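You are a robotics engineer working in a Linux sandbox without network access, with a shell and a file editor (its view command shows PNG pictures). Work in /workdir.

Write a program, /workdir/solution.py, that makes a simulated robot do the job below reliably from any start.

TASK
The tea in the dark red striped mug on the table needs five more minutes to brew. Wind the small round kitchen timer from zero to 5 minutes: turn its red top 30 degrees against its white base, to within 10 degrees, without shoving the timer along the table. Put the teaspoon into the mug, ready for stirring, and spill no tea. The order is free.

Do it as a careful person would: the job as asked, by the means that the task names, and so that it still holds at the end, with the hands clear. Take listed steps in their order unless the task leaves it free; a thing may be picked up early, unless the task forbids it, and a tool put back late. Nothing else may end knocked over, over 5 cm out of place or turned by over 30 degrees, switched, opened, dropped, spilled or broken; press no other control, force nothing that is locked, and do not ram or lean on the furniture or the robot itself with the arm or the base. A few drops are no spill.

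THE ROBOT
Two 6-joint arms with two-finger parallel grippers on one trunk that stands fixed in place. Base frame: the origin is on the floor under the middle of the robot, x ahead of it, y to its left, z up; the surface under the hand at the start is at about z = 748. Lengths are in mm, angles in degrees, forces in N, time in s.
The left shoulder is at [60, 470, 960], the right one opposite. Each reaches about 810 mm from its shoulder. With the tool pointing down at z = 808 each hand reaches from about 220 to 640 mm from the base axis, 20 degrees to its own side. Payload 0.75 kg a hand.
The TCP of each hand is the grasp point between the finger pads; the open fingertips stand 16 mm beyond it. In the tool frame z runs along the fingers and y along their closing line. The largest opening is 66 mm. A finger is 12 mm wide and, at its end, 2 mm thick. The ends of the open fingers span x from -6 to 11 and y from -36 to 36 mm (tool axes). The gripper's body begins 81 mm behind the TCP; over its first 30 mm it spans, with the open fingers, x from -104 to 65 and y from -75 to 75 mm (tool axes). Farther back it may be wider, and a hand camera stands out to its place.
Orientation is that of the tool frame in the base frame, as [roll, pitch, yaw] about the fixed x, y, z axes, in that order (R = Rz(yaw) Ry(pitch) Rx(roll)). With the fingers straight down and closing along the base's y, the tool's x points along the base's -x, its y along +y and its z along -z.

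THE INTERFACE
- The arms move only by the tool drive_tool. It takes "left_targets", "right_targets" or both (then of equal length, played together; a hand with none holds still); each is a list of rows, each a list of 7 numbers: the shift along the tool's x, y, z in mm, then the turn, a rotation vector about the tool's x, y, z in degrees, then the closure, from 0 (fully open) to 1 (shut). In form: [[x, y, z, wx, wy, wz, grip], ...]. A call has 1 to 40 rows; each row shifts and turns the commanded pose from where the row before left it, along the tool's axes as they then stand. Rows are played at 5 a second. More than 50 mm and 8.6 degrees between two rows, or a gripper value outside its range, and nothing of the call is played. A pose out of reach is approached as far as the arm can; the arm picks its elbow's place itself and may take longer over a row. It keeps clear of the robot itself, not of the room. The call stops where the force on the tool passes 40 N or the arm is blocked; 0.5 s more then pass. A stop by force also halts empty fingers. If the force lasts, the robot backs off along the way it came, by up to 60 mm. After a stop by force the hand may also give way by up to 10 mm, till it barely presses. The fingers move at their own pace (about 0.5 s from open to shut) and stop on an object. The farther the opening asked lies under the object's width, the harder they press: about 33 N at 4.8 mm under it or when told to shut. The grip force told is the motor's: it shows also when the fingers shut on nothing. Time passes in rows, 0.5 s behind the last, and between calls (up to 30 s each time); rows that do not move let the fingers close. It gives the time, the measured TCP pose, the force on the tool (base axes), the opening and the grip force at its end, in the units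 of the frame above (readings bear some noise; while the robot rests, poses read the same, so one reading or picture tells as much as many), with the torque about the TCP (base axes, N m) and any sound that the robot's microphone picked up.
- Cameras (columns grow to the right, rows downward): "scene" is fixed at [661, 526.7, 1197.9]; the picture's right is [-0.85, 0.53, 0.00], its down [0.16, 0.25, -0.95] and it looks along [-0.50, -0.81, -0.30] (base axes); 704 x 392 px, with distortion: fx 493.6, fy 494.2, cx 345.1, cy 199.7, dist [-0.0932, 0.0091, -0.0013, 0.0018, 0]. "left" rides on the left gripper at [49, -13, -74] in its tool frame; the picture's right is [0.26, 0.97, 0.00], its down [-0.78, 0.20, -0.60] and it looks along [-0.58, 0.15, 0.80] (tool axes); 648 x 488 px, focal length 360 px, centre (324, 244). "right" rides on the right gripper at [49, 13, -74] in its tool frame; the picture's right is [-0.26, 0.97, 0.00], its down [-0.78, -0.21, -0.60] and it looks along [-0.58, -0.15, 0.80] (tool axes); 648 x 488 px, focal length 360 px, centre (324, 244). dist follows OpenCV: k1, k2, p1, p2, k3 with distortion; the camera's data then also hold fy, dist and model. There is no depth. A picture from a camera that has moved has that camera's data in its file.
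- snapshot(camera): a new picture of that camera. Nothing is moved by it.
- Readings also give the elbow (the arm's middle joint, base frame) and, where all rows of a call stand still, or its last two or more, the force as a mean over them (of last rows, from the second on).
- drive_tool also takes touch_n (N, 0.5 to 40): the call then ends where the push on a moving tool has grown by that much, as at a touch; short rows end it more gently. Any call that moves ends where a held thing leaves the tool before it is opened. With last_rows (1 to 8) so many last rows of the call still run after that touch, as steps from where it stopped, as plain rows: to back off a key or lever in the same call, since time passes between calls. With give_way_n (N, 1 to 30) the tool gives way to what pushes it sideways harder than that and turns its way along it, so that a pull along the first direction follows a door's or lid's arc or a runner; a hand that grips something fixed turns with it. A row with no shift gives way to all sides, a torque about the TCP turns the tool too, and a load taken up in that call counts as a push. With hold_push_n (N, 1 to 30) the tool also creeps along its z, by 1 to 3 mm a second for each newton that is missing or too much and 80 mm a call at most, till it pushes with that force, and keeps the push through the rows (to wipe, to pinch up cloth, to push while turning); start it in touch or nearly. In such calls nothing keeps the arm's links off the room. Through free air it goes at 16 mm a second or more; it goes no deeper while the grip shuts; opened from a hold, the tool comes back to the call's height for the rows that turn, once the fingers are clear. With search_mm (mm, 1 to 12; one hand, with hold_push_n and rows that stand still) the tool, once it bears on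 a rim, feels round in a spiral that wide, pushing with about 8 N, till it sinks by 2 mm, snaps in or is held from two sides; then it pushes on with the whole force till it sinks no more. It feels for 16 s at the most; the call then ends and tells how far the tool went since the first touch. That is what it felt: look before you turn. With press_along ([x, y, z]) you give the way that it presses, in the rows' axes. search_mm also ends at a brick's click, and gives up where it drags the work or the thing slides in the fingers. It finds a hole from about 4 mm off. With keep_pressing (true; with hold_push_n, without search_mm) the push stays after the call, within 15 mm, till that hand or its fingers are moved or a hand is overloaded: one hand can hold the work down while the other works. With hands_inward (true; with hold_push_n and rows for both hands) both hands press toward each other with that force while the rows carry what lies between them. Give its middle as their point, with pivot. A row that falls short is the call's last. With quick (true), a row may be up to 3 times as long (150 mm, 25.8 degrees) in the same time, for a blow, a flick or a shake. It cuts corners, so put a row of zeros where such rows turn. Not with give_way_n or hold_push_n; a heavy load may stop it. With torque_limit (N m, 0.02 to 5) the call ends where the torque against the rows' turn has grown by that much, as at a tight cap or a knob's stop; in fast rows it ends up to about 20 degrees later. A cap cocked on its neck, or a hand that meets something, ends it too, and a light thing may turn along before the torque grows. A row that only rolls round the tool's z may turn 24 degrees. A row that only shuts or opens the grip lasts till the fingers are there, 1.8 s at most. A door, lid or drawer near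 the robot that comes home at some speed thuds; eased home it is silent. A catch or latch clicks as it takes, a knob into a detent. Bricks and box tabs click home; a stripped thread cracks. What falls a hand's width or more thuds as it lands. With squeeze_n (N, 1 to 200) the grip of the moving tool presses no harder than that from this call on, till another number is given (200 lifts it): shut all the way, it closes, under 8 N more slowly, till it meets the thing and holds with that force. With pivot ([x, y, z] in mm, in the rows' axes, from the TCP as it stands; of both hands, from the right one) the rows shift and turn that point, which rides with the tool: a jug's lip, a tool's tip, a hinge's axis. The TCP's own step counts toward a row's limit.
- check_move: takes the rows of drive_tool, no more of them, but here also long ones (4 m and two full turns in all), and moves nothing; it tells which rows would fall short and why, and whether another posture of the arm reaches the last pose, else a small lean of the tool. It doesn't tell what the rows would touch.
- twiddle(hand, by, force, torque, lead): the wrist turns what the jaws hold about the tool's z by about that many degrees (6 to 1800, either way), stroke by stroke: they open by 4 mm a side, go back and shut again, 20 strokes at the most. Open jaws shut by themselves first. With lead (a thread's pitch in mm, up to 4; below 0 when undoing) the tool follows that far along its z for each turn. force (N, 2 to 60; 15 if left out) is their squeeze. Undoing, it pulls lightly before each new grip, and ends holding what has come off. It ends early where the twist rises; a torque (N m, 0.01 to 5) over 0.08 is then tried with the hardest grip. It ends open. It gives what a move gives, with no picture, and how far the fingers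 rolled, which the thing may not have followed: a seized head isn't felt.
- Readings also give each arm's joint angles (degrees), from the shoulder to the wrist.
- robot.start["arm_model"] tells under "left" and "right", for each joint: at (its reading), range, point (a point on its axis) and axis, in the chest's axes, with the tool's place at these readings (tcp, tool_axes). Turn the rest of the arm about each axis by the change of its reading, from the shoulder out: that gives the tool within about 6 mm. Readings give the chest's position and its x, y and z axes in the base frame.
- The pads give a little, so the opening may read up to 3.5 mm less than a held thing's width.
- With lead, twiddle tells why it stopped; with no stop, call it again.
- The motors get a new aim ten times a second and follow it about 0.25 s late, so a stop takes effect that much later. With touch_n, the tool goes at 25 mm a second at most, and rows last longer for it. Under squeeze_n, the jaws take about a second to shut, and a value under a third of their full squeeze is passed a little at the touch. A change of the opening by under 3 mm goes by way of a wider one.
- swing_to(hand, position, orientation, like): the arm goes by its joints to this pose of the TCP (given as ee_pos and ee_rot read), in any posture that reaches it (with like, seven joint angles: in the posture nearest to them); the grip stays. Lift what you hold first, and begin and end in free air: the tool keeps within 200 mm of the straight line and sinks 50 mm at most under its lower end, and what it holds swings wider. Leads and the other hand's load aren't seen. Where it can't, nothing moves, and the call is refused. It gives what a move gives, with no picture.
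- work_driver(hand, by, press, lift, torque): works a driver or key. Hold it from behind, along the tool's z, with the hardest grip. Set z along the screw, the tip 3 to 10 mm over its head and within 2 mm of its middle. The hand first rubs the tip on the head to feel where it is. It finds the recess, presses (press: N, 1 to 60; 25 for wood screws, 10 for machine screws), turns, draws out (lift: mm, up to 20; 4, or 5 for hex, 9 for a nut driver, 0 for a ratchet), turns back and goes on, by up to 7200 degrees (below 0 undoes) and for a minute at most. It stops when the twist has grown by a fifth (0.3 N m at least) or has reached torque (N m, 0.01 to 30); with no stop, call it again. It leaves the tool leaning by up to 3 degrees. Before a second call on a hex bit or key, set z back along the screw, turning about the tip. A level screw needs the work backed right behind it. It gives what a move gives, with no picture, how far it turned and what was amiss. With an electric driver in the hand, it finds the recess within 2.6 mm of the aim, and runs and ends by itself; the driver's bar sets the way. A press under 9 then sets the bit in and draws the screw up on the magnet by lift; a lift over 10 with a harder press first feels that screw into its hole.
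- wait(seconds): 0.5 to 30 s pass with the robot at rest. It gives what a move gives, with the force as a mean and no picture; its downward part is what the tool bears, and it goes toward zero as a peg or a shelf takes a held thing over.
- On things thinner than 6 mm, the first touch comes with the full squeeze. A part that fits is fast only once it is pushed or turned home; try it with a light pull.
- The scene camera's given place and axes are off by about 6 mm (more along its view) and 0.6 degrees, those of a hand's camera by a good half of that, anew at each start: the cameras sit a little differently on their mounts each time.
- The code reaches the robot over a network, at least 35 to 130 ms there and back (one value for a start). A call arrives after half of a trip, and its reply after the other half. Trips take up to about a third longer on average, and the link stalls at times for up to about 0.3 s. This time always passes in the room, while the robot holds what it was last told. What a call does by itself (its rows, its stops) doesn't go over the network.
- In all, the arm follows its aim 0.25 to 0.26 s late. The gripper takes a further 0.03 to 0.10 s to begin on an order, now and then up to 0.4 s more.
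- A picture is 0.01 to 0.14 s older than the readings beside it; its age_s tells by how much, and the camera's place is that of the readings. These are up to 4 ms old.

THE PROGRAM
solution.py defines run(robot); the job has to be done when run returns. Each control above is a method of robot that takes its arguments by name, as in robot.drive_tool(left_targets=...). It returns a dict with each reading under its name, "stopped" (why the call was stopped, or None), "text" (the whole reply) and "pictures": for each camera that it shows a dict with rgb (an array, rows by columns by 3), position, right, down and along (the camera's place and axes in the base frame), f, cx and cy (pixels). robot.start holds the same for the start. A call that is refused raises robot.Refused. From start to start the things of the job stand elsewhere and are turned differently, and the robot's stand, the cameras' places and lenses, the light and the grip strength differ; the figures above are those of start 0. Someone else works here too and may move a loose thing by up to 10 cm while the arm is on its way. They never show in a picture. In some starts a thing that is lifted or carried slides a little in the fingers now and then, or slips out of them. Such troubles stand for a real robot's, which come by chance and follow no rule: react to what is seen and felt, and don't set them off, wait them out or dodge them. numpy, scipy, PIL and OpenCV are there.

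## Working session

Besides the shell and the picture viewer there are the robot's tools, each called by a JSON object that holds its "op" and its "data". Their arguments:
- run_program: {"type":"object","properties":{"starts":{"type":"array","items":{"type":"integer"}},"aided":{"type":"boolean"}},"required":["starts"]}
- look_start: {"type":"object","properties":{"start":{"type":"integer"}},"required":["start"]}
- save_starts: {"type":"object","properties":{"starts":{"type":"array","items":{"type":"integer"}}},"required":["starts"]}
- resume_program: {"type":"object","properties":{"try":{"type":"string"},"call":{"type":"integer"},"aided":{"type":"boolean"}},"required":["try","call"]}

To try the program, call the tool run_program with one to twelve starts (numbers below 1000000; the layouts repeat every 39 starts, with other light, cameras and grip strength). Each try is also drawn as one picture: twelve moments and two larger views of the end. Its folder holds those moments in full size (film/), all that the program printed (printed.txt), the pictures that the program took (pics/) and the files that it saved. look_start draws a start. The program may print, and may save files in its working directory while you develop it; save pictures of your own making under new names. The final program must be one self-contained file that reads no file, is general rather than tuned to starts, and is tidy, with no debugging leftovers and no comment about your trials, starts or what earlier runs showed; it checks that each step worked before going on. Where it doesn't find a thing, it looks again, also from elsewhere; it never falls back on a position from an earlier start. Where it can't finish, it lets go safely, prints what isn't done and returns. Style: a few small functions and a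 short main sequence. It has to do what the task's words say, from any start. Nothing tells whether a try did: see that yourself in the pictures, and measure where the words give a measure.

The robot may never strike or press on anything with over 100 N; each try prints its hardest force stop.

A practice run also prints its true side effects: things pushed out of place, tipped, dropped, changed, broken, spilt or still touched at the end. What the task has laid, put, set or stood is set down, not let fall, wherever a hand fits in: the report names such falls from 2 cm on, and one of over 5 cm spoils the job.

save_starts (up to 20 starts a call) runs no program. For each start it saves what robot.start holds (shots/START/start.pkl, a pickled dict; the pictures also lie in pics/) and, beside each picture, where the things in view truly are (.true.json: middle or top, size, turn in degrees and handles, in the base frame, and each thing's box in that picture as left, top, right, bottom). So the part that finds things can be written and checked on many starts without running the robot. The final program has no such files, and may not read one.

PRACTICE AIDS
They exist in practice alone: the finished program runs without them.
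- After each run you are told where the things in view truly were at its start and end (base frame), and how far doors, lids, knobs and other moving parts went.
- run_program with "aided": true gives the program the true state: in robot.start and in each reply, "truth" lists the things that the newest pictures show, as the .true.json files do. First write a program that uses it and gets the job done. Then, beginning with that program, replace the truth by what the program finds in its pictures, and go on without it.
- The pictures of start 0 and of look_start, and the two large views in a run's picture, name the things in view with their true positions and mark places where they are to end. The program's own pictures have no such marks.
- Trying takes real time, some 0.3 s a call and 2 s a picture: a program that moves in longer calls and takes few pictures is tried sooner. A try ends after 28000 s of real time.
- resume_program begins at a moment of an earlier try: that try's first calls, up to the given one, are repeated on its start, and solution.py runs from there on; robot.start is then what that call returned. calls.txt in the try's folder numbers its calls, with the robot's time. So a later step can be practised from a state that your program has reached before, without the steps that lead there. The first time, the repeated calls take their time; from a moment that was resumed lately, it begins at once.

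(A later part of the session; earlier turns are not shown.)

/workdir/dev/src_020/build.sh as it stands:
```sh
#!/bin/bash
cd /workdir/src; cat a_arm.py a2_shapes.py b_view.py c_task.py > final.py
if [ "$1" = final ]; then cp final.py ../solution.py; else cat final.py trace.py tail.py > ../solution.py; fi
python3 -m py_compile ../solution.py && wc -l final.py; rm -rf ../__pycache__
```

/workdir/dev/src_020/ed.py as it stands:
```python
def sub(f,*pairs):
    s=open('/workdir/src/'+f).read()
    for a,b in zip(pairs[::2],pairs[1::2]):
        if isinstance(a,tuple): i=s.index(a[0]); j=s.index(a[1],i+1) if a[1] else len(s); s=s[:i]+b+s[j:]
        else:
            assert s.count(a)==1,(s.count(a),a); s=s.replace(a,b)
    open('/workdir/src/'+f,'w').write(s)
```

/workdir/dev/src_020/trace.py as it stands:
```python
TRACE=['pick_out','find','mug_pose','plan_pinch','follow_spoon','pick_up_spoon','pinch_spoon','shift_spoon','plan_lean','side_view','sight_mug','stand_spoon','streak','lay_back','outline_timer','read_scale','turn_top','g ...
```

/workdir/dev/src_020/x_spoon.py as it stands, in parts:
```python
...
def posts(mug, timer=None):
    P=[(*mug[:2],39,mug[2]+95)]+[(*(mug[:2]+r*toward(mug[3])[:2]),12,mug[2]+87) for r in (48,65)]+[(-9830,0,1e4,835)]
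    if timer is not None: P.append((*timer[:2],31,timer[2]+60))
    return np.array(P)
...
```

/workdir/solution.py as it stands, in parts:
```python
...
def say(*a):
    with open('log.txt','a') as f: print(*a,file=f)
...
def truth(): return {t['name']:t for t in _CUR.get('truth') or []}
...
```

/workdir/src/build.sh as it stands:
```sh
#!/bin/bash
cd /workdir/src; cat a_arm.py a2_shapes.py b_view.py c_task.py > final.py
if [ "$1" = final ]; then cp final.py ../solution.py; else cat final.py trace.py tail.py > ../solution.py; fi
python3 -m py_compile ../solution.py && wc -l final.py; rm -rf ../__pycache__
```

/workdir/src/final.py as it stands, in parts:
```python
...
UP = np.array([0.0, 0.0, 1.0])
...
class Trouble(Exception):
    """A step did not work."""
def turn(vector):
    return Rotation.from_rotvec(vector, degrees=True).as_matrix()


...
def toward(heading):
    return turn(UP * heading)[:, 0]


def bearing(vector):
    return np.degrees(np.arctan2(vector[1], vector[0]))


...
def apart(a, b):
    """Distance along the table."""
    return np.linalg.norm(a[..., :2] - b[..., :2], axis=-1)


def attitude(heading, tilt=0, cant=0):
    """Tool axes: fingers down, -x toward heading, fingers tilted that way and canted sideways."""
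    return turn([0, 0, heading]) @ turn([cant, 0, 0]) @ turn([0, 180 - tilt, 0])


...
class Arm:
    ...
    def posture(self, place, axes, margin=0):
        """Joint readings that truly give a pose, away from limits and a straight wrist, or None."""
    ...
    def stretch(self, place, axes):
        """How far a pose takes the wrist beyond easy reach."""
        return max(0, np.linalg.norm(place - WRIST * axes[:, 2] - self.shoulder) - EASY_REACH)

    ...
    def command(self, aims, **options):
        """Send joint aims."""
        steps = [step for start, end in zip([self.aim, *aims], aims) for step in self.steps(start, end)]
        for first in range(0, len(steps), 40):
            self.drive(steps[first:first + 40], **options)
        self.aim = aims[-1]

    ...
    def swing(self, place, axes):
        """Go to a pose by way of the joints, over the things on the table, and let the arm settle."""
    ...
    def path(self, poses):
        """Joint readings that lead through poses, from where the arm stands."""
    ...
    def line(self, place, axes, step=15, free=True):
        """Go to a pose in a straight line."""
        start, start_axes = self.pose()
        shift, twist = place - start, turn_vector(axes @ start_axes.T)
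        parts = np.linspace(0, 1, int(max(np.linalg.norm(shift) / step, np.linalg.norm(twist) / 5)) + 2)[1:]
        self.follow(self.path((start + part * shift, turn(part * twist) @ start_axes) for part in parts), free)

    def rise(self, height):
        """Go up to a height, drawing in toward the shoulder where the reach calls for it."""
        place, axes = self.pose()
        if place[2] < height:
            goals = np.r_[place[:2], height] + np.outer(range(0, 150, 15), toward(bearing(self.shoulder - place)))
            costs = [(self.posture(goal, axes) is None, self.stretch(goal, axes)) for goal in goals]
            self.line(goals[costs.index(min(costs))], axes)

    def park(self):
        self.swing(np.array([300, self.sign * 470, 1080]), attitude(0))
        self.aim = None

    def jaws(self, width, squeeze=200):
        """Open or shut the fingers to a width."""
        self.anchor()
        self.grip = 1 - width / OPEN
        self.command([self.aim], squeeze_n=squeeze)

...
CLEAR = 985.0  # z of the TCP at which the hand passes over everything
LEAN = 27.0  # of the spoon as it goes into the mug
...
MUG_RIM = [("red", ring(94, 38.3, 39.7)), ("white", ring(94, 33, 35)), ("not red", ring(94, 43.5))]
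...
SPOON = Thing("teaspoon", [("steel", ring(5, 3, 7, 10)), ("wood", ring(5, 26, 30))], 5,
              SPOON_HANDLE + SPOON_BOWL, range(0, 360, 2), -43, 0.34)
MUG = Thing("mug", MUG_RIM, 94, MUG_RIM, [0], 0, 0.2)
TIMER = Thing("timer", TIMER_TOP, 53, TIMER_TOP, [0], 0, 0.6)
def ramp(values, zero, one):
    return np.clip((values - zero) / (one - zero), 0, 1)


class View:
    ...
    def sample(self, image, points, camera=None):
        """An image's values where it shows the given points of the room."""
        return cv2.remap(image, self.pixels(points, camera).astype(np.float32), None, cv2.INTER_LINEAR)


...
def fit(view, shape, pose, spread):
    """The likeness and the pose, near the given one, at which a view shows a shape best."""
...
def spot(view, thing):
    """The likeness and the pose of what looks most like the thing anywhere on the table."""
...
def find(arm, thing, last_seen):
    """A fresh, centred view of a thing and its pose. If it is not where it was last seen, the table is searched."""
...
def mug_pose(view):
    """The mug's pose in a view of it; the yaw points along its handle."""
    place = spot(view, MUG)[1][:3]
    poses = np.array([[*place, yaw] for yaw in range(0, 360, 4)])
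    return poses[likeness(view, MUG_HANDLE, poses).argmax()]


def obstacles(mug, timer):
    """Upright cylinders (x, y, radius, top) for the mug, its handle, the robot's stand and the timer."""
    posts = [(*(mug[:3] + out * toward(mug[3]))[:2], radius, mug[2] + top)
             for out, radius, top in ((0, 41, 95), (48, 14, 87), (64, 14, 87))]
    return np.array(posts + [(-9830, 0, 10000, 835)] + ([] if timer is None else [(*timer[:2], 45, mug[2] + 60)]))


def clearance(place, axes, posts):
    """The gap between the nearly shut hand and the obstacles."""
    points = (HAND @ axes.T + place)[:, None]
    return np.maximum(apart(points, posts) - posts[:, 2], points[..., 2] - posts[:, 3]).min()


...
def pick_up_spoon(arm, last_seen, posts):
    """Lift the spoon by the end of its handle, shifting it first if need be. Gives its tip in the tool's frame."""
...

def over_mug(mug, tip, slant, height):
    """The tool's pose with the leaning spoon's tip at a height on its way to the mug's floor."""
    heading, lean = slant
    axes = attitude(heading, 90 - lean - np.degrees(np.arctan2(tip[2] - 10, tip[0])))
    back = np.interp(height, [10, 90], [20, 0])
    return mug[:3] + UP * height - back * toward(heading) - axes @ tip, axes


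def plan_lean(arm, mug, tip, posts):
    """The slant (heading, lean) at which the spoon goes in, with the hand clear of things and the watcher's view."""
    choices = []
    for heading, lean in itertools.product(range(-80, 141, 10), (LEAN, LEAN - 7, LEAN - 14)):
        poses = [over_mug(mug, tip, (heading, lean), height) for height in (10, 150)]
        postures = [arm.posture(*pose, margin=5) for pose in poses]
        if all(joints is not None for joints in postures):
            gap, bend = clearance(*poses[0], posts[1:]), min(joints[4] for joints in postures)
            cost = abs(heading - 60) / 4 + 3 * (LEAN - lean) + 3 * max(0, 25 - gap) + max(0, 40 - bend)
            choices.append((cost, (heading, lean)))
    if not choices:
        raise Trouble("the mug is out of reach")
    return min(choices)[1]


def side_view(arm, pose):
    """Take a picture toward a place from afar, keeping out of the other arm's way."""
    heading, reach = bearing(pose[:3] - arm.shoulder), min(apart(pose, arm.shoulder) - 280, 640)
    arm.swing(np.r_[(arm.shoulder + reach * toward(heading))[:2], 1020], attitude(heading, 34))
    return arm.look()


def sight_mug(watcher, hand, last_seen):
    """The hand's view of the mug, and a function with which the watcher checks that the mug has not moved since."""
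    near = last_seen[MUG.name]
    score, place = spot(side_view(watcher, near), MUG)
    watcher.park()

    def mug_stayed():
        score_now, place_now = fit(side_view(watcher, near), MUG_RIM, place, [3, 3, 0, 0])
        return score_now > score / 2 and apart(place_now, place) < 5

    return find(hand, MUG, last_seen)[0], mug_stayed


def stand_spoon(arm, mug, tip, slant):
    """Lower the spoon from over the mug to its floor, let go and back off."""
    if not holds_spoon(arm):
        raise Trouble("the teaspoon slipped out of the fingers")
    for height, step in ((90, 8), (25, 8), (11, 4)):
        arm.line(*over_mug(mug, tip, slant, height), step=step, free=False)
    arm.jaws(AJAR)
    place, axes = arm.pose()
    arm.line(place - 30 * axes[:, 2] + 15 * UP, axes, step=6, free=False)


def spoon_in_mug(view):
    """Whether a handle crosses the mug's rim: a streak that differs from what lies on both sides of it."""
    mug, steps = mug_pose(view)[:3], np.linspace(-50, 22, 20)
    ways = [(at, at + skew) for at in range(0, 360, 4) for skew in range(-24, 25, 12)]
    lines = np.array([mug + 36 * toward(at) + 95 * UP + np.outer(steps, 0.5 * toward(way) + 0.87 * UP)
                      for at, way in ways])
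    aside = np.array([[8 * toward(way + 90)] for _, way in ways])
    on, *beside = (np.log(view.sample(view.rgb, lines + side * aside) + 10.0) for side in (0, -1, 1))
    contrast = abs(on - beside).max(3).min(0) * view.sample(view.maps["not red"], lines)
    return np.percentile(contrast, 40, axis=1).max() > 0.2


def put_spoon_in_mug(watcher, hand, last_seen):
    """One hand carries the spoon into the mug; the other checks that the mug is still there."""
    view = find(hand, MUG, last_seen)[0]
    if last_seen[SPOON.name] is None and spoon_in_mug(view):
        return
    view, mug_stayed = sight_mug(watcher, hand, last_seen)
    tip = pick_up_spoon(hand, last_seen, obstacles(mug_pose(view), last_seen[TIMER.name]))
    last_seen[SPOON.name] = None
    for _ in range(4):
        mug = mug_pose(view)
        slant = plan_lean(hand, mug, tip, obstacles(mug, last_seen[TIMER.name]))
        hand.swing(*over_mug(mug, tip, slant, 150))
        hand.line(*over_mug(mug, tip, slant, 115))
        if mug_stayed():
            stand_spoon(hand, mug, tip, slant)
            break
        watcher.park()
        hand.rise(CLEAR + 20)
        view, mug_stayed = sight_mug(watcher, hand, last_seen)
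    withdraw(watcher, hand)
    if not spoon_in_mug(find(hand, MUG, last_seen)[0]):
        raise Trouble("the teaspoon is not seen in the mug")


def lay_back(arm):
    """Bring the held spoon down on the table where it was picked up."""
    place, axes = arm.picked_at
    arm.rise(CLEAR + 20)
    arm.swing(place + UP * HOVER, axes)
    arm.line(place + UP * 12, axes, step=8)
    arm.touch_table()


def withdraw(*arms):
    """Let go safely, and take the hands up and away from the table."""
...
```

```bash
cd /workdir/src; cat > /tmp/e.py <<'EOF'
import sys; sys.path.insert(0,'/workdir/src')
from ed import sub
sub('a2_shapes.py',
'''PADS = ''','''HINGE = np.array([3.5, 0.0, 11.0])  # the point of the tool about which the held spoon can swivel
PADS = ''')
sub('c_task.py',
('def over_mug(','def side_view('),
'''def over_mug(mug, tip, slant, height):
    """The tool's pose with the leaning spoon's tip at a height on its way to the mug's floor."""
    (heading, lean, spin), way = slant, (tip - HINGE) / np.linalg.norm(tip - HINGE)
    axes = attitude(heading, 90 - lean - bearing(way[::2])) @ turn(spin * way)
    back = np.interp(height, [10, 90], [20, 0])
    return mug[:3] + UP * height - back * toward(heading) - axes @ tip, axes


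def plan_lean(arm, mug, tip, posts):
    """The slant (heading, lean, spin) at which the spoon goes in: clear of things, and side-on to the watcher."""
    choices, spins = [], (0, 180) if tip[2] > tip[0] else (0,)
    for heading, lean, spin in itertools.product(range(-80, 141, 10), (LEAN, LEAN - 7, LEAN - 14), spins):
        poses = [over_mug(mug, tip, (heading, lean, spin), height) for height in (10, 150)]
        postures = [arm.posture(*pose, margin=5) for pose in poses]
        if all(joints is not None for joints in postures):
            gap, bend = clearance(*poses[0], posts[1:]), min(joints[4] for joints in postures)
            strain = max(0, 40 - bend) + arm.stretch(*poses[1]) + spin / 9
            cost = ((heading - 50) / 12) ** 2 + 3 * (LEAN - lean) + 3 * max(0, 25 - gap) + strain
            choices.append((cost, (heading, lean, spin)))
    if not choices:
        raise Trouble("the mug is out of reach")
    return min(choices)[1]


''',
('def sight_mug(','def stand_spoon('),
'''def sight_mug(watcher, hand, last_seen):
    """The mug's rough pose, the watcher's side view of it, and the hand's view of it after that."""
    near = find(hand, MUG, last_seen)[1]
    side = side_view(watcher, near)
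    watcher.park()
    return near, side, find(hand, MUG, last_seen)[0]


def swivelled_tip(before, now, place, axes, tip):
    """Where the held spoon's tip is if it has swivelled, else None. The spoon is a streak that was not there before."""
    angles, steps = np.arange(-20, 112, 2), np.arange(14, 104, 3)[:, None]
    ways = turn(np.outer(angles, [0, -1, 0]))[:, :, 0]
    lines = place + (HINGE + ways[:, None] * steps) @ axes.T
    across = np.cross(ways @ axes.T, place - now.place)[:, None]
    across /= np.linalg.norm(across, axis=2, keepdims=True)
    scores, half_width = 0, np.interp(steps, [60, 80], [7, 15])
    for shift in range(-5, 6):
        rows = (lines + (shift + side * half_width) * across for side in (0, -1, 1))
        on, *beside = (np.log((now.sample(now.rgb, at) + 20.0) / (before.sample(before.rgb, at) + 20.0)) for at in rows)
        contrast = abs(on - beside).max(3).min(0) - 0.8 * abs(beside[0] - beside[1]).max(2)
        scores = np.maximum(scores, ramp(contrast, 0.02, 0.15).mean(1))
    seen = int(np.median(np.flatnonzero(scores >= 0.9 * scores.max())))
    expected = np.argmax(ways @ (tip - HINGE))
    if scores[seen] > max(0.4, scores[expected] / 0.7) and abs(angles[seen] - angles[expected]) > 12:
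        return HINGE + ways[seen] * np.linalg.norm(tip - HINGE)
    return None


def aim_spoon(watcher, hand, last_seen, sighting, tip):
    """Bring the spoon's tip over the mug, till the watcher sees that neither has moved. Gives mug, tip and slant."""
    for _ in range(5):
        near, before, view = sighting
        mug, (score, seen) = mug_pose(view), spot(before, MUG)
        slant = plan_lean(hand, mug, tip, obstacles(mug, last_seen[TIMER.name]))
        hand.swing(*over_mug(mug, tip, slant, 150))
        hand.line(*over_mug(mug, tip, slant, 115))
        now, (place, axes) = side_view(watcher, near), hand.pose()
        score_now, seen_now = fit(now, MUG_RIM, seen, [3, 3, 0, 0])
        mug_stayed = score_now > score / 2 and apart(seen_now, seen) < 5
        new_tip = swivelled_tip(before, now, place + (seen - mug)[:3], axes, tip)
        if mug_stayed and new_tip is None:
            return mug, tip, slant
        watcher.park()
        hand.rise(CLEAR + 20)
        tip = tip if new_tip is None else new_tip
        sighting = sighting if mug_stayed else sight_mug(watcher, hand, last_seen)
    raise Trouble("the teaspoon does not stay over the mug")


''',
('def put_spoon_in_mug(','def lay_back('),
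'''def put_spoon_in_mug(watcher, hand, last_seen):
    """One hand carries the spoon into the mug, while the other watches from the side."""
    if last_seen[SPOON.name] is None and spoon_in_mug(find(hand, MUG, last_seen)[0]):
        return
    sighting = sight_mug(watcher, hand, last_seen)
    tip = pick_up_spoon(hand, last_seen, obstacles(mug_pose(sighting[-1]), last_seen[TIMER.name]))
    last_seen[SPOON.name] = None
    stand_spoon(hand, *aim_spoon(watcher, hand, last_seen, sighting, tip))
    withdraw(watcher, hand)
    if not spoon_in_mug(find(hand, MUG, last_seen)[0]):
        raise Trouble("the teaspoon is not seen in the mug")


''')
sub('trace.py',"'streak'","'swivelled_tip'")
EOF
python3 /tmp/e.py; ./build.sh;  awk 'length>120 {print FILENAME": "FNR": "length}' final.py
cat > faults2.py <<'EOF'

_F={}
_FAULTS={(329,-145):10,(512,-65):0,(452,-9):35,(356,-196):60,(275,-246):20,(486,-92):45}
_run2=run
def run(robot):
    c=[t['centre'][:2] for t in robot.start['truth'] if t['name']=='teaspoon'][0]
    for k,v in _FAULTS.items():
        if np.linalg.norm(np.subtract(k,c))<3: _F['tilt']=v
    _run2(robot)
_aim=aim_spoon
def aim_spoon(watcher,hand,*a):
    if 'tilt' in _F:
        p,R=hand.pose()
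        for h in (60,90,0,-30,120):
            pose=np.r_[330,-230,900],attitude(h,_F['tilt'])
            if hand.posture(*pose,margin=10) is not None: break
        hand.swing(*pose); del _F['tilt']
        for s in (3,2,1.4,1):
            hand.jaws(0,squeeze=s); hand.command([hand.aim]*3); t=truth().get('teaspoon'); say('loose',s,t and t['tilt'],hand.width)
            if t and abs(t['tilt']-90)<15: break
        hand.jaws(0)
    return _aim(watcher,hand,*a)
EOF
cat faults2.py >> ../solution.py
cd ../dev; cat > t10.py <<'EOF'
from t7 import *
r.errors=np.zeros(12)
for m in([400,-330],[520,-270],[540,-170],[649,-190],[485,-25],[580,-20],[550,10]):
    m=np.r_[m,750,80];o=[]
    for a in(4,25,38,50,70,90,105):
        tip=HINGE+112*np.array([np.cos(np.radians(a)),0,np.sin(np.radians(a))])
        try: s=plan_lean(r,m,tip,obstacles(m,None));o.append('%d,%d,%d'%s+' g%d'%clearance(*over_mug(m,tip,s,11),obstacles(m,None)[:1]))
        except Trouble:o.append('NO')
    print(m[:2],o)
EOF
python3 t10.py
```

```text
906 final.py
[ 400 -330] ['60,27,0 g8', '70,27,0 g8', '70,27,0 g8', '50,27,0 g9', '50,27,0 g10', '-10,27,0 g8', '60,20,0 g13']
[ 520 -270] ['60,27,0 g8', '70,27,0 g8', '-10,27,0 g8', '50,27,0 g9', '50,13,0 g19', '110,20,0 g14', '120,27,0 g8']
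[ 540 -170] ['70,27,0 g8', '-10,27,0 g8', '60,20,0 g14', '50,13,0 g18', '140,27,180 g8', '140,27,0 g8', '140,27,0 g8']
[ 649 -190] ['60,27,0 g8', '60,13,0 g17', '40,13,0 g17', 'NO', 'NO', 'NO', 'NO']
[485 -25] ['0,27,0 g8', '80,20,0 g13', '70,13,0 g17', '50,13,0 g18', '-70,27,180 g8', '-80,27,0 g8', '-80,27,0 g8']
[580 -20] ['70,20,0 g14', '60,13,0 g17', 'NO', 'NO', 'NO', 'NO', 'NO']
[550  10] ['70,20,0 g14', '60,13,0 g17', 'NO', 'NO', 'NO', 'NO', 'NO']
```

```bash
cd /workdir/src; cat > /tmp/e.py <<'EOF'
import sys; sys.path.insert(0,'/workdir/src')
from ed import sub
sub('c_task.py',
('def over_mug(','def side_view('),
'''def over_mug(mug, tip, slant, height):
    """The tool's pose with the leaning spoon's tip at a height on its way to the mug's floor."""
    heading, lean = slant
    axes = attitude(heading, 90 - lean - bearing((tip - HINGE)[::2]))
    back = np.sign(lean) * np.interp(height, [10, 90], [20, 0])
    return mug[:3] + UP * height - back * toward(heading) - axes @ tip, axes


def plan_lean(arm, mug, tip, posts):
    """The slant (heading, lean toward it) at which the spoon goes in: clear of things, and side-on to the watcher."""
    choices = []
    for heading, way, less in itertools.product(range(-80, 141, 10), (1, -1), (0, 7, 14)):
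        slant = heading, way * (LEAN - less)
        low, high = (over_mug(mug, tip, slant, height) for height in (10, 150))
        fingers_down = low[1][2, 2] < -0.07
        postures = [arm.posture(*pose, margin=5) if fingers_down else None for pose in (low, high)]
        if all(joints is not None for joints in postures):
            gap, bend = clearance(*low, posts[1:]), min(joints[4] for joints in postures)
            choices.append((((heading - 50) / 12) ** 2 + 3 * less + 3 * max(0, 25 - gap) + max(0, 40 - bend), slant))
    if not choices:
        raise Trouble("the mug is out of reach")
    return min(choices)[1]


''')
EOF
python3 /tmp/e.py; ./build.sh;  awk 'length>120 {print FILENAME": "FNR": "length}' final.py; cat faults2.py >> ../solution.py; cd ../dev; sed -i "s/%d,%d,%d'/%d,%d'/" t10.py; python3 t10.py
```

```text
906 final.py
[ 400 -330] ['60,27 g8', '70,-20 g8', '70,-27 g9', '50,-27 g8', '60,-27 g8', '70,-27 g8', '50,-27 g9']
[ 520 -270] ['60,27 g8', '50,-20 g8', '50,-27 g9', '50,-27 g8', '70,-27 g8', '60,-27 g8', '50,-27 g9']
[ 540 -170] ['70,27 g8', '50,-20 g8', '50,-27 g9', '60,-27 g8', '70,-27 g8', '60,-27 g8', '50,-27 g9']
[ 649 -190] ['60,27 g8', '50,-20 g8', '50,-27 g9', '60,-27 g8', '60,-27 g8', '50,-27 g8', 'NO']
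[485 -25] ['0,27 g8', '60,-20 g8', '70,-27 g9', '80,-27 g8', '80,-27 g8', '60,-27 g8', '50,-27 g9']
[580 -20] ['10,27 g8', '60,-20 g8', '70,-27 g9', '70,-27 g8', '70,-27 g8', '50,-27 g8', 'NO']
[550  10] ['80,20 g14', '70,-20 g8', '70,-27 g9', '80,-27 g8', '80,-27 g8', '50,-27 g8', 'NO']
```

{"op": "run_program", "data": {"starts": [81,60], "aided": true}}

```text
start 81: the program ran to its end; ended at 280 s after 150 calls; force stops 0; side effects: none; picture: runs/030_start81/film.png
truly, at the start (base frame, mm): dial middle [556.0, 70.0, 796.0], turned to 0.0 degrees (shut 0.0, open 355.0); teaspoon middle [329.0, -145.0, 752.0], turned -8.0 degrees; red mug middle [534.0, -261.0, 796.0], turned 77.0 degrees; lid middle [350.0, 303.0, 941.0], turned -90.0 degrees; kitchen timer middle [556.0, 70.0, 765.0], turned -103.0 degrees; orange juice bottle middle [350.0, 303.0, 847.0], turned -90.0 degrees; bread bin lid middle [685.0, 250.0, 864.0], turned to -0.0 degrees (shut 0.0, open 78.0); satsuma middle [722.0, -290.0, 783.0], turned -8.0 degrees
truly, at the end (base frame, mm): dial middle [554.0, 70.0, 796.0], turned to 28.2 degrees (shut 0.0, open 355.0); teaspoon middle [523.0, -287.0, 811.0], turned 47.0 degrees; red mug middle [534.0, -261.0, 796.0], turned 77.0 degrees; lid middle [350.0, 303.0, 941.0], turned -90.0 degrees; orange juice bottle middle [350.0, 303.0, 847.0], turned -90.0 degrees
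truly, parts that move: dial turns from 0 (shut) to 355 (open) degrees: 0 at the start, 0 to 30.2 on the way, 28.2 at the end; bread bin lid turns from 0 (shut) to 78 (open) degrees: -0 at the start, -0 to -0 on the way, -0 at the end; kitchen scale tare button slides from 0 (shut) to 2 (open) mm: -0 at the start, -0 to -0 on the way, -0 at the end

start 60: the program ran to its end; ended at 258 s after 141 calls; force stops 0; side effects: none; picture: runs/030_start60/film.png
truly, at the start (base frame, mm): dial middle [336.0, 127.0, 796.0], turned to 0.0 degrees (shut 0.0, open 355.0); teaspoon middle [452.0, -9.0, 752.0], turned 50.0 degrees; red mug middle [537.0, -159.0, 796.0], turned 89.0 degrees; kitchen timer middle [336.0, 127.0, 765.0], turned 50.0 degrees; lid middle [347.0, 430.0, 941.0], turned -90.0 degrees; bread bin lid middle [635.0, 250.0, 864.0], turned to -0.0 degrees (shut 0.0, open 78.0); orange juice bottle middle [347.0, 430.0, 847.0], turned -90.0 degrees
truly, at the end (base frame, mm): dial middle [336.0, 127.0, 796.0], turned to 30.2 degrees (shut 0.0, open 355.0); teaspoon middle [544.0, -155.0, 816.0], turned -111.0 degrees; red mug middle [537.0, -159.0, 796.0], turned 89.0 degrees; lid middle [347.0, 430.0, 941.0], turned -90.0 degrees; orange juice bottle middle [347.0, 430.0, 847.0], turned -90.0 degrees
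truly, parts that move: dial turns from 0 (shut) to 355 (open) degrees: 0 at the start, 0 to 32 on the way, 30.2 at the end; bread bin lid turns from 0 (shut) to 78 (open) degrees: -0 at the start, -0 to -0 on the way, -0 at the end; kitchen scale tare button slides from 0 (shut) to 2 (open) mm: -0 at the start, -0 to -0 on the way, -0 at the end
```

```bash
cd /workdir/runs; for r in 030_*; do echo $r; grep -E "loose|swivel|plan_lean|stay|RAISED" $r/log.txt | sed 's/\[[^]]*\]//' | cut -c1-130; done
```

```text
030_start60
loose 3 43 9.3
loose 2 45 9.4
loose 1.4 45 9.4
loose 1 45 9.4
  plan_lean r  [113.6  -0.   18.6] A -> (70,27.00) #85 v24 t159.9
      stay 0.39  d=0.4
  swivelled_tip v17 v25  A [113.6  -0.   18.6] -> None #90 v25 t171.6
030_start81
loose 3 50 9.6
loose 2 50 9.6
loose 1.4 50 9.6
loose 1 50 9.6
  plan_lean r  [115.6  -0.   18.1] A -> (60,27.00) #86 v24 t160.2
      stay 0.39  d=0.5
  swivelled_tip v17 v25  A [115.6  -0.   18.1] -> [92.   0.  80.2] #91 v25 t173.2
  plan_lean r  [92.   0.  80.2] A -> (50,-27.00) #93 v25 t180.9
      stay 0.39  d=0.4
  swivelled_tip v17 v26  A [92.   0.  80.2] -> None #98 v26 t192.8
```

```bash
cd /workdir/src; sed -i 's/^_FAULTS=.*/_FAULTS={(329,-145):-38,(512,-65):-25,(452,-9):25,(356,-196):28,(275,-246):-30,(486,-92):-5}/; s/np.r_\[330,-230,900\]/np.r_[300,-280,890]/; s/margin=10/margin=3/' faults2.py; ./build.sh; cat faults2.py >> ../solution.py
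```

```text
906 final.py
```

{"op": "run_program", "data": {"starts": [120,98,99,103,101,96], "aided": true}}

```text
start 120: the program ran to its end; ended at 614 s after 326 calls; force stops 0; side effects: none; picture: runs/031_start120/film.png
truly, at the start (base frame, mm): dial middle [556.0, 70.0, 796.0], turned to 0.0 degrees (shut 0.0, open 355.0); teaspoon middle [329.0, -145.0, 752.0], turned -8.0 degrees; red mug middle [534.0, -261.0, 796.0], turned 77.0 degrees; lid middle [350.0, 303.0, 941.0], turned -90.0 degrees; orange juice bottle middle [350.0, 303.0, 847.0], turned -90.0 degrees; kitchen timer middle [556.0, 70.0, 765.0], turned -103.0 degrees; bread bin lid middle [685.0, 250.0, 864.0], turned to -0.0 degrees (shut 0.0, open 78.0)
truly, at the end (base frame, mm): dial middle [556.0, 71.0, 796.0], turned to 30.0 degrees (shut 0.0, open 355.0); teaspoon middle [536.0, -260.0, 814.0], turned -112.0 degrees; red mug middle [534.0, -261.0, 796.0], turned 77.0 degrees; lid middle [350.0, 303.0, 941.0], turned -90.0 degrees; orange juice bottle middle [350.0, 303.0, 847.0], turned -90.0 degrees
truly, parts that move: dial turns from 0 (shut) to 355 (open) degrees: 0 at the start, 0 to 32.2 on the way, 30 at the end; bread bin lid turns from 0 (shut) to 78 (open) degrees: -0 at the start, -0 to -0 on the way, -0 at the end; kitchen scale tare button slides from 0 (shut) to 2 (open) mm: -0 at the start, -0 to -0 on the way, -0 at the end
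put_spoon_in_mug: the teaspoon is no longer under the hand
put_spoon_in_mug: the teaspoon is not seen in the mug
put_spoon_in_mug: right hand out of reach, approached as far as the arm can
put_spoon_in_mug: stopped in row 10 (right hand): the held thing left the tool; the commanded pose is now the measured one

start 98: the program ran to its end; ended at 676 s after 370 calls; force stops 0; side effects: none; picture: runs/031_start98/film.png
truly, at the start (base frame, mm): dial middle [501.0, 173.0, 796.0], turned to 0.0 degrees (shut 0.0, open 355.0); teaspoon middle [512.0, -65.0, 752.0], turned 107.0 degrees; red mug middle [648.0, -210.0, 796.0], turned -82.0 degrees; lid middle [415.0, 430.0, 941.0], turned -90.0 degrees; kitchen timer middle [501.0, 173.0, 765.0], turned 136.0 degrees; orange juice bottle middle [415.0, 430.0, 847.0], turned -90.0 degrees
truly, at the end (base frame, mm): dial middle [503.0, 172.0, 796.0], turned to 31.3 degrees (shut 0.0, open 355.0); teaspoon middle [738.0, -134.0, 752.0], turned 104.0 degrees; red mug middle [648.0, -210.0, 796.0], turned -82.0 degrees; lid middle [415.0, 430.0, 941.0], turned -90.0 degrees; orange juice bottle middle [415.0, 430.0, 847.0], turned -90.0 degrees
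truly, parts that move: dial turns from 0 (shut) to 355 (open) degrees: 0 at the start, 0 to 33.3 on the way, 31.3 at the end; bread bin lid turns from 0 (shut) to 78 (open) degrees: -0 at the start, -0 to -0 on the way, -0 at the end; kitchen scale tare button slides from 0 (shut) to 2 (open) mm: -0 at the start, -0 to -0 on the way, -0 at the end
put_spoon_in_mug: the teaspoon is no longer under the hand
put_spoon_in_mug: stopped in row 9 (right hand): the held thing left the tool; the commanded pose is now the measured one
put_spoon_in_mug: the teaspoon is not seen in the mug
put_spoon_in_mug: the teaspoon was not found
put_spoon_in_mug: the teaspoon was not found
put_spoon_in_mug: the teaspoon was not found
Not done: the teaspoon is not in the mug.

start 99: the program ran to its end; ended at 285 s after 149 calls; force stops 0; side effects: none; picture: runs/031_start99/film.png
truly, at the start (base frame, mm): dial middle [336.0, 127.0, 796.0], turned to 0.0 degrees (shut 0.0, open 355.0); teaspoon middle [452.0, -9.0, 752.0], turned 50.0 degrees; red mug middle [537.0, -159.0, 796.0], turned 89.0 degrees; kitchen timer middle [336.0, 127.0, 765.0], turned 50.0 degrees; lid middle [347.0, 430.0, 941.0], turned -90.0 degrees; orange juice bottle middle [347.0, 430.0, 847.0], turned -90.0 degrees; bread bin lid middle [635.0, 250.0, 864.0], turned to -0.0 degrees (shut 0.0, open 78.0)
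truly, at the end (base frame, mm): dial middle [336.0, 127.0, 796.0], turned to 29.5 degrees (shut 0.0, open 355.0); teaspoon middle [529.0, -187.0, 811.0], turned 51.0 degrees; red mug middle [537.0, -159.0, 796.0], turned 89.0 degrees; lid middle [347.0, 430.0, 941.0], turned -90.0 degrees; orange juice bottle middle [347.0, 430.0, 847.0], turned -90.0 degrees
truly, parts that move: dial turns from 0 (shut) to 355 (open) degrees: 0 at the start, 0 to 31.4 on the way, 29.5 at the end; bread bin lid turns from 0 (shut) to 78 (open) degrees: -0 at the start, -0 to -0 on the way, -0 at the end; kitchen scale tare button slides from 0 (shut) to 2 (open) mm: -0 at the start, -0 to -0 on the way, -0 at the end

start 103: the program ran to its end; ended at 262 s after 143 calls; force stops 0; side effects: none; picture: runs/031_start103/film.png
truly, at the start (base frame, mm): dial middle [499.0, 256.0, 796.0], turned to 0.0 degrees (shut 0.0, open 355.0); teaspoon middle [356.0, -196.0, 752.0], turned -91.0 degrees; red mug middle [582.0, -5.0, 796.0], turned 80.0 degrees; lid middle [304.0, 480.0, 941.0], turned -90.0 degrees; orange juice bottle middle [304.0, 480.0, 847.0], turned -90.0 degrees
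truly, at the end (base frame, mm): dial middle [499.0, 256.0, 796.0], turned to 29.5 degrees (shut 0.0, open 355.0); teaspoon middle [582.0, -4.0, 813.0], turned -110.0 degrees; red mug middle [582.0, -5.0, 796.0], turned 80.0 degrees; lid middle [304.0, 480.0, 941.0], turned -90.0 degrees; orange juice bottle middle [304.0, 480.0, 847.0], turned -90.0 degrees; kitchen timer middle [499.0, 256.0, 765.0], turned -23.0 degrees
truly, parts that move: dial turns from 0 (shut) to 355 (open) degrees: 0 at the start, 0 to 31.5 on the way, 29.5 at the end; bread bin lid turns from 0 (shut) to 78 (open) degrees: -0 at the start, -0 to -0 on the way, -0 at the end; kitchen scale tare button slides from 0 (shut) to 2 (open) mm: -0 at the start, -0 to -0 on the way, -0 at the end

start 101: the program ran to its end; ended at 391 s after 211 calls; force stops 0; side effects: none; picture: runs/031_start101/film.png
truly, at the start (base frame, mm): dial middle [434.0, -121.0, 796.0], turned to 0.0 degrees (shut 0.0, open 355.0); teaspoon middle [275.0, -246.0, 752.0], turned -75.0 degrees; red mug middle [392.0, -339.0, 796.0], turned -22.0 degrees; lid middle [300.0, 307.0, 941.0], turned -90.0 degrees; orange juice bottle middle [300.0, 307.0, 847.0], turned -90.0 degrees; bread bin lid middle [635.0, 200.0, 864.0], turned to -0.0 degrees (shut 0.0, open 78.0); kitchen timer middle [434.0, -121.0, 765.0], turned -134.0 degrees
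truly, at the end (base frame, mm): dial middle [436.0, -122.0, 796.0], turned to 30.5 degrees (shut 0.0, open 355.0); teaspoon middle [387.0, -320.0, 813.0], turned -120.0 degrees; red mug middle [392.0, -339.0, 796.0], turned -22.0 degrees; lid middle [300.0, 307.0, 941.0], turned -90.0 degrees; orange juice bottle middle [300.0, 307.0, 847.0], turned -90.0 degrees
truly, parts that move: dial turns from 0 (shut) to 355 (open) degrees: 0 at the start, 0 to 32.6 on the way, 30.5 at the end; bread bin lid turns from 0 (shut) to 78 (open) degrees: -0 at the start, -0 to -0 on the way, -0 at the end; kitchen scale tare button slides from 0 (shut) to 2 (open) mm: -0 at the start, -0 to -0 on the way, -0 at the end
put_spoon_in_mug: the teaspoon is not seen in the mug

start 96: the program ran to its end; ended at 649 s after 359 calls; force stops 1, the hardest at 40 N; side effects: tea mug was pushed out of place; picture: runs/031_start96/film.png
truly, at the start (base frame, mm): dial middle [528.0, 223.0, 796.0], turned to 0.0 degrees (shut 0.0, open 355.0); teaspoon middle [486.0, -92.0, 752.0], turned -175.0 degrees; red mug middle [545.0, 15.0, 796.0], turned 112.0 degrees; kitchen timer middle [528.0, 223.0, 765.0], turned 173.0 degrees; lid middle [328.0, 480.0, 941.0], turned -90.0 degrees; orange juice bottle middle [328.0, 480.0, 847.0], turned -90.0 degrees
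truly, at the end (base frame, mm): dial middle [528.0, 222.0, 796.0], turned to 29.5 degrees (shut 0.0, open 355.0); teaspoon middle [570.0, -48.0, 792.0], turned 21.0 degrees; red mug middle [544.0, -116.0, 796.0], turned 108.0 degrees; lid middle [328.0, 480.0, 941.0], turned -90.0 degrees; orange juice bottle middle [328.0, 480.0, 847.0], turned -90.0 degrees
truly, parts that move: dial turns from 0 (shut) to 355 (open) degrees: 0 at the start, 0 to 31.4 on the way, 29.5 at the end; bread bin lid turns from 0 (shut) to 78 (open) degrees: -0 at the start, -0 to -0 on the way, -0 at the end; kitchen scale tare button slides from 0 (shut) to 2 (open) mm: -0 at the start, -0 to -0 on the way, -0 at the end
put_spoon_in_mug: the mug is out of reach
put_spoon_in_mug: stopped in row 17 (right hand): the force on the tool passed its limit at 40 N (the readings are from after the stop); the commanded pose is now the measured one
put_spoon_in_mug: the teaspoon was not found
put_spoon_in_mug: the teaspoon was not found
put_spoon_in_mug: the teaspoon was not found
put_spoon_in_mug: the teaspoon was not found
Not done: the teaspoon is not in the mug.
```

```bash
cd /workdir/runs; for r in 031_*; do echo $r; grep -E "loose 1 |swivel|plan_lean|RAISED" $r/log.txt | sed 's/\[[^]]*\]//; s/#.*//; s/.* ->/->/' | cut -c1-100 | tr '\n' ' '; echo; done
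```

```text
031_start101
-> (60,27.00)  -> None  -> (60,27.00)  -> None  
031_start103
loose 1 36 9.9 -> (70,27.00)  -> None  
031_start120
    follow_spoon RAISED Trouble('the teaspoon is no longer under the hand')    pinch_spoon RAISED Trouble('the teaspoon is no longer under the hand')   pick_up_spoon RAISED Trouble('the teaspoon is no longer under the hand') -> (60,27.00)  -> None     shift_spoon RAISED Trouble('right hand out of reach, approached as far as the arm can')   pick_up_spoon RAISED Trouble('right hand out of reach, approached as far as the arm can')    lay_back RAISED Trouble('stopped in row 10 (right hand): the held thing left the tool; the comman   withdraw RAISED Trouble('stopped in row 10 (right hand): the held thing left the tool; the command -> (70,27.00)  -> None  
031_start96
loose 1 105 9.2 -> (80,27.00)  -> [-30.7   0.  116.3]    plan_lean RAISED Trouble('the mug is out of reach')    lay_back RAISED Trouble('stopped in row 17 (right hand): the force on the tool passed its limit a   withdraw RAISED Trouble('stopped in row 17 (right hand): the force on the tool passed its limit at    find RAISED Trouble('the teaspoon was not found')   pick_up_spoon RAISED Trouble('the teaspoon was not found')    find RAISED Trouble('the teaspoon was not found')   pick_up_spoon RAISED Trouble('the teaspoon was not found')    find RAISED Trouble('the teaspoon was not found')   pick_up_spoon RAISED Trouble('the teaspoon was not found')    find RAISED Trouble('the teaspoon was not found')   pick_up_spoon RAISED Trouble('the teaspoon was not found') 
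031_start98
    follow_spoon RAISED Trouble('the teaspoon is no longer under the hand')    pinch_spoon RAISED Trouble('the teaspoon is no longer under the hand')   pick_up_spoon RAISED Trouble('the teaspoon is no longer under the hand')   pick_up_spoon RAISED Trouble('stopped in row 9 (right hand): the held thing left the tool; the com loose 1 111 9.3 -> (50,27.00)  -> None     find RAISED Trouble('the teaspoon was not found')   pick_up_spoon RAISED Trouble('the teaspoon was not found')    find RAISED Trouble('the teaspoon was not found')   pick_up_spoon RAISED Trouble('the teaspoon was not found')    find RAISED Trouble('the teaspoon was not found')   pick_up_spoon RAISED Trouble('the teaspoon was not found') 
031_start99
loose 1 68 10.1 -> (70,27.00)  -> [85.7  0.  85.1]  -> (50,-27.00)  -> None  
```

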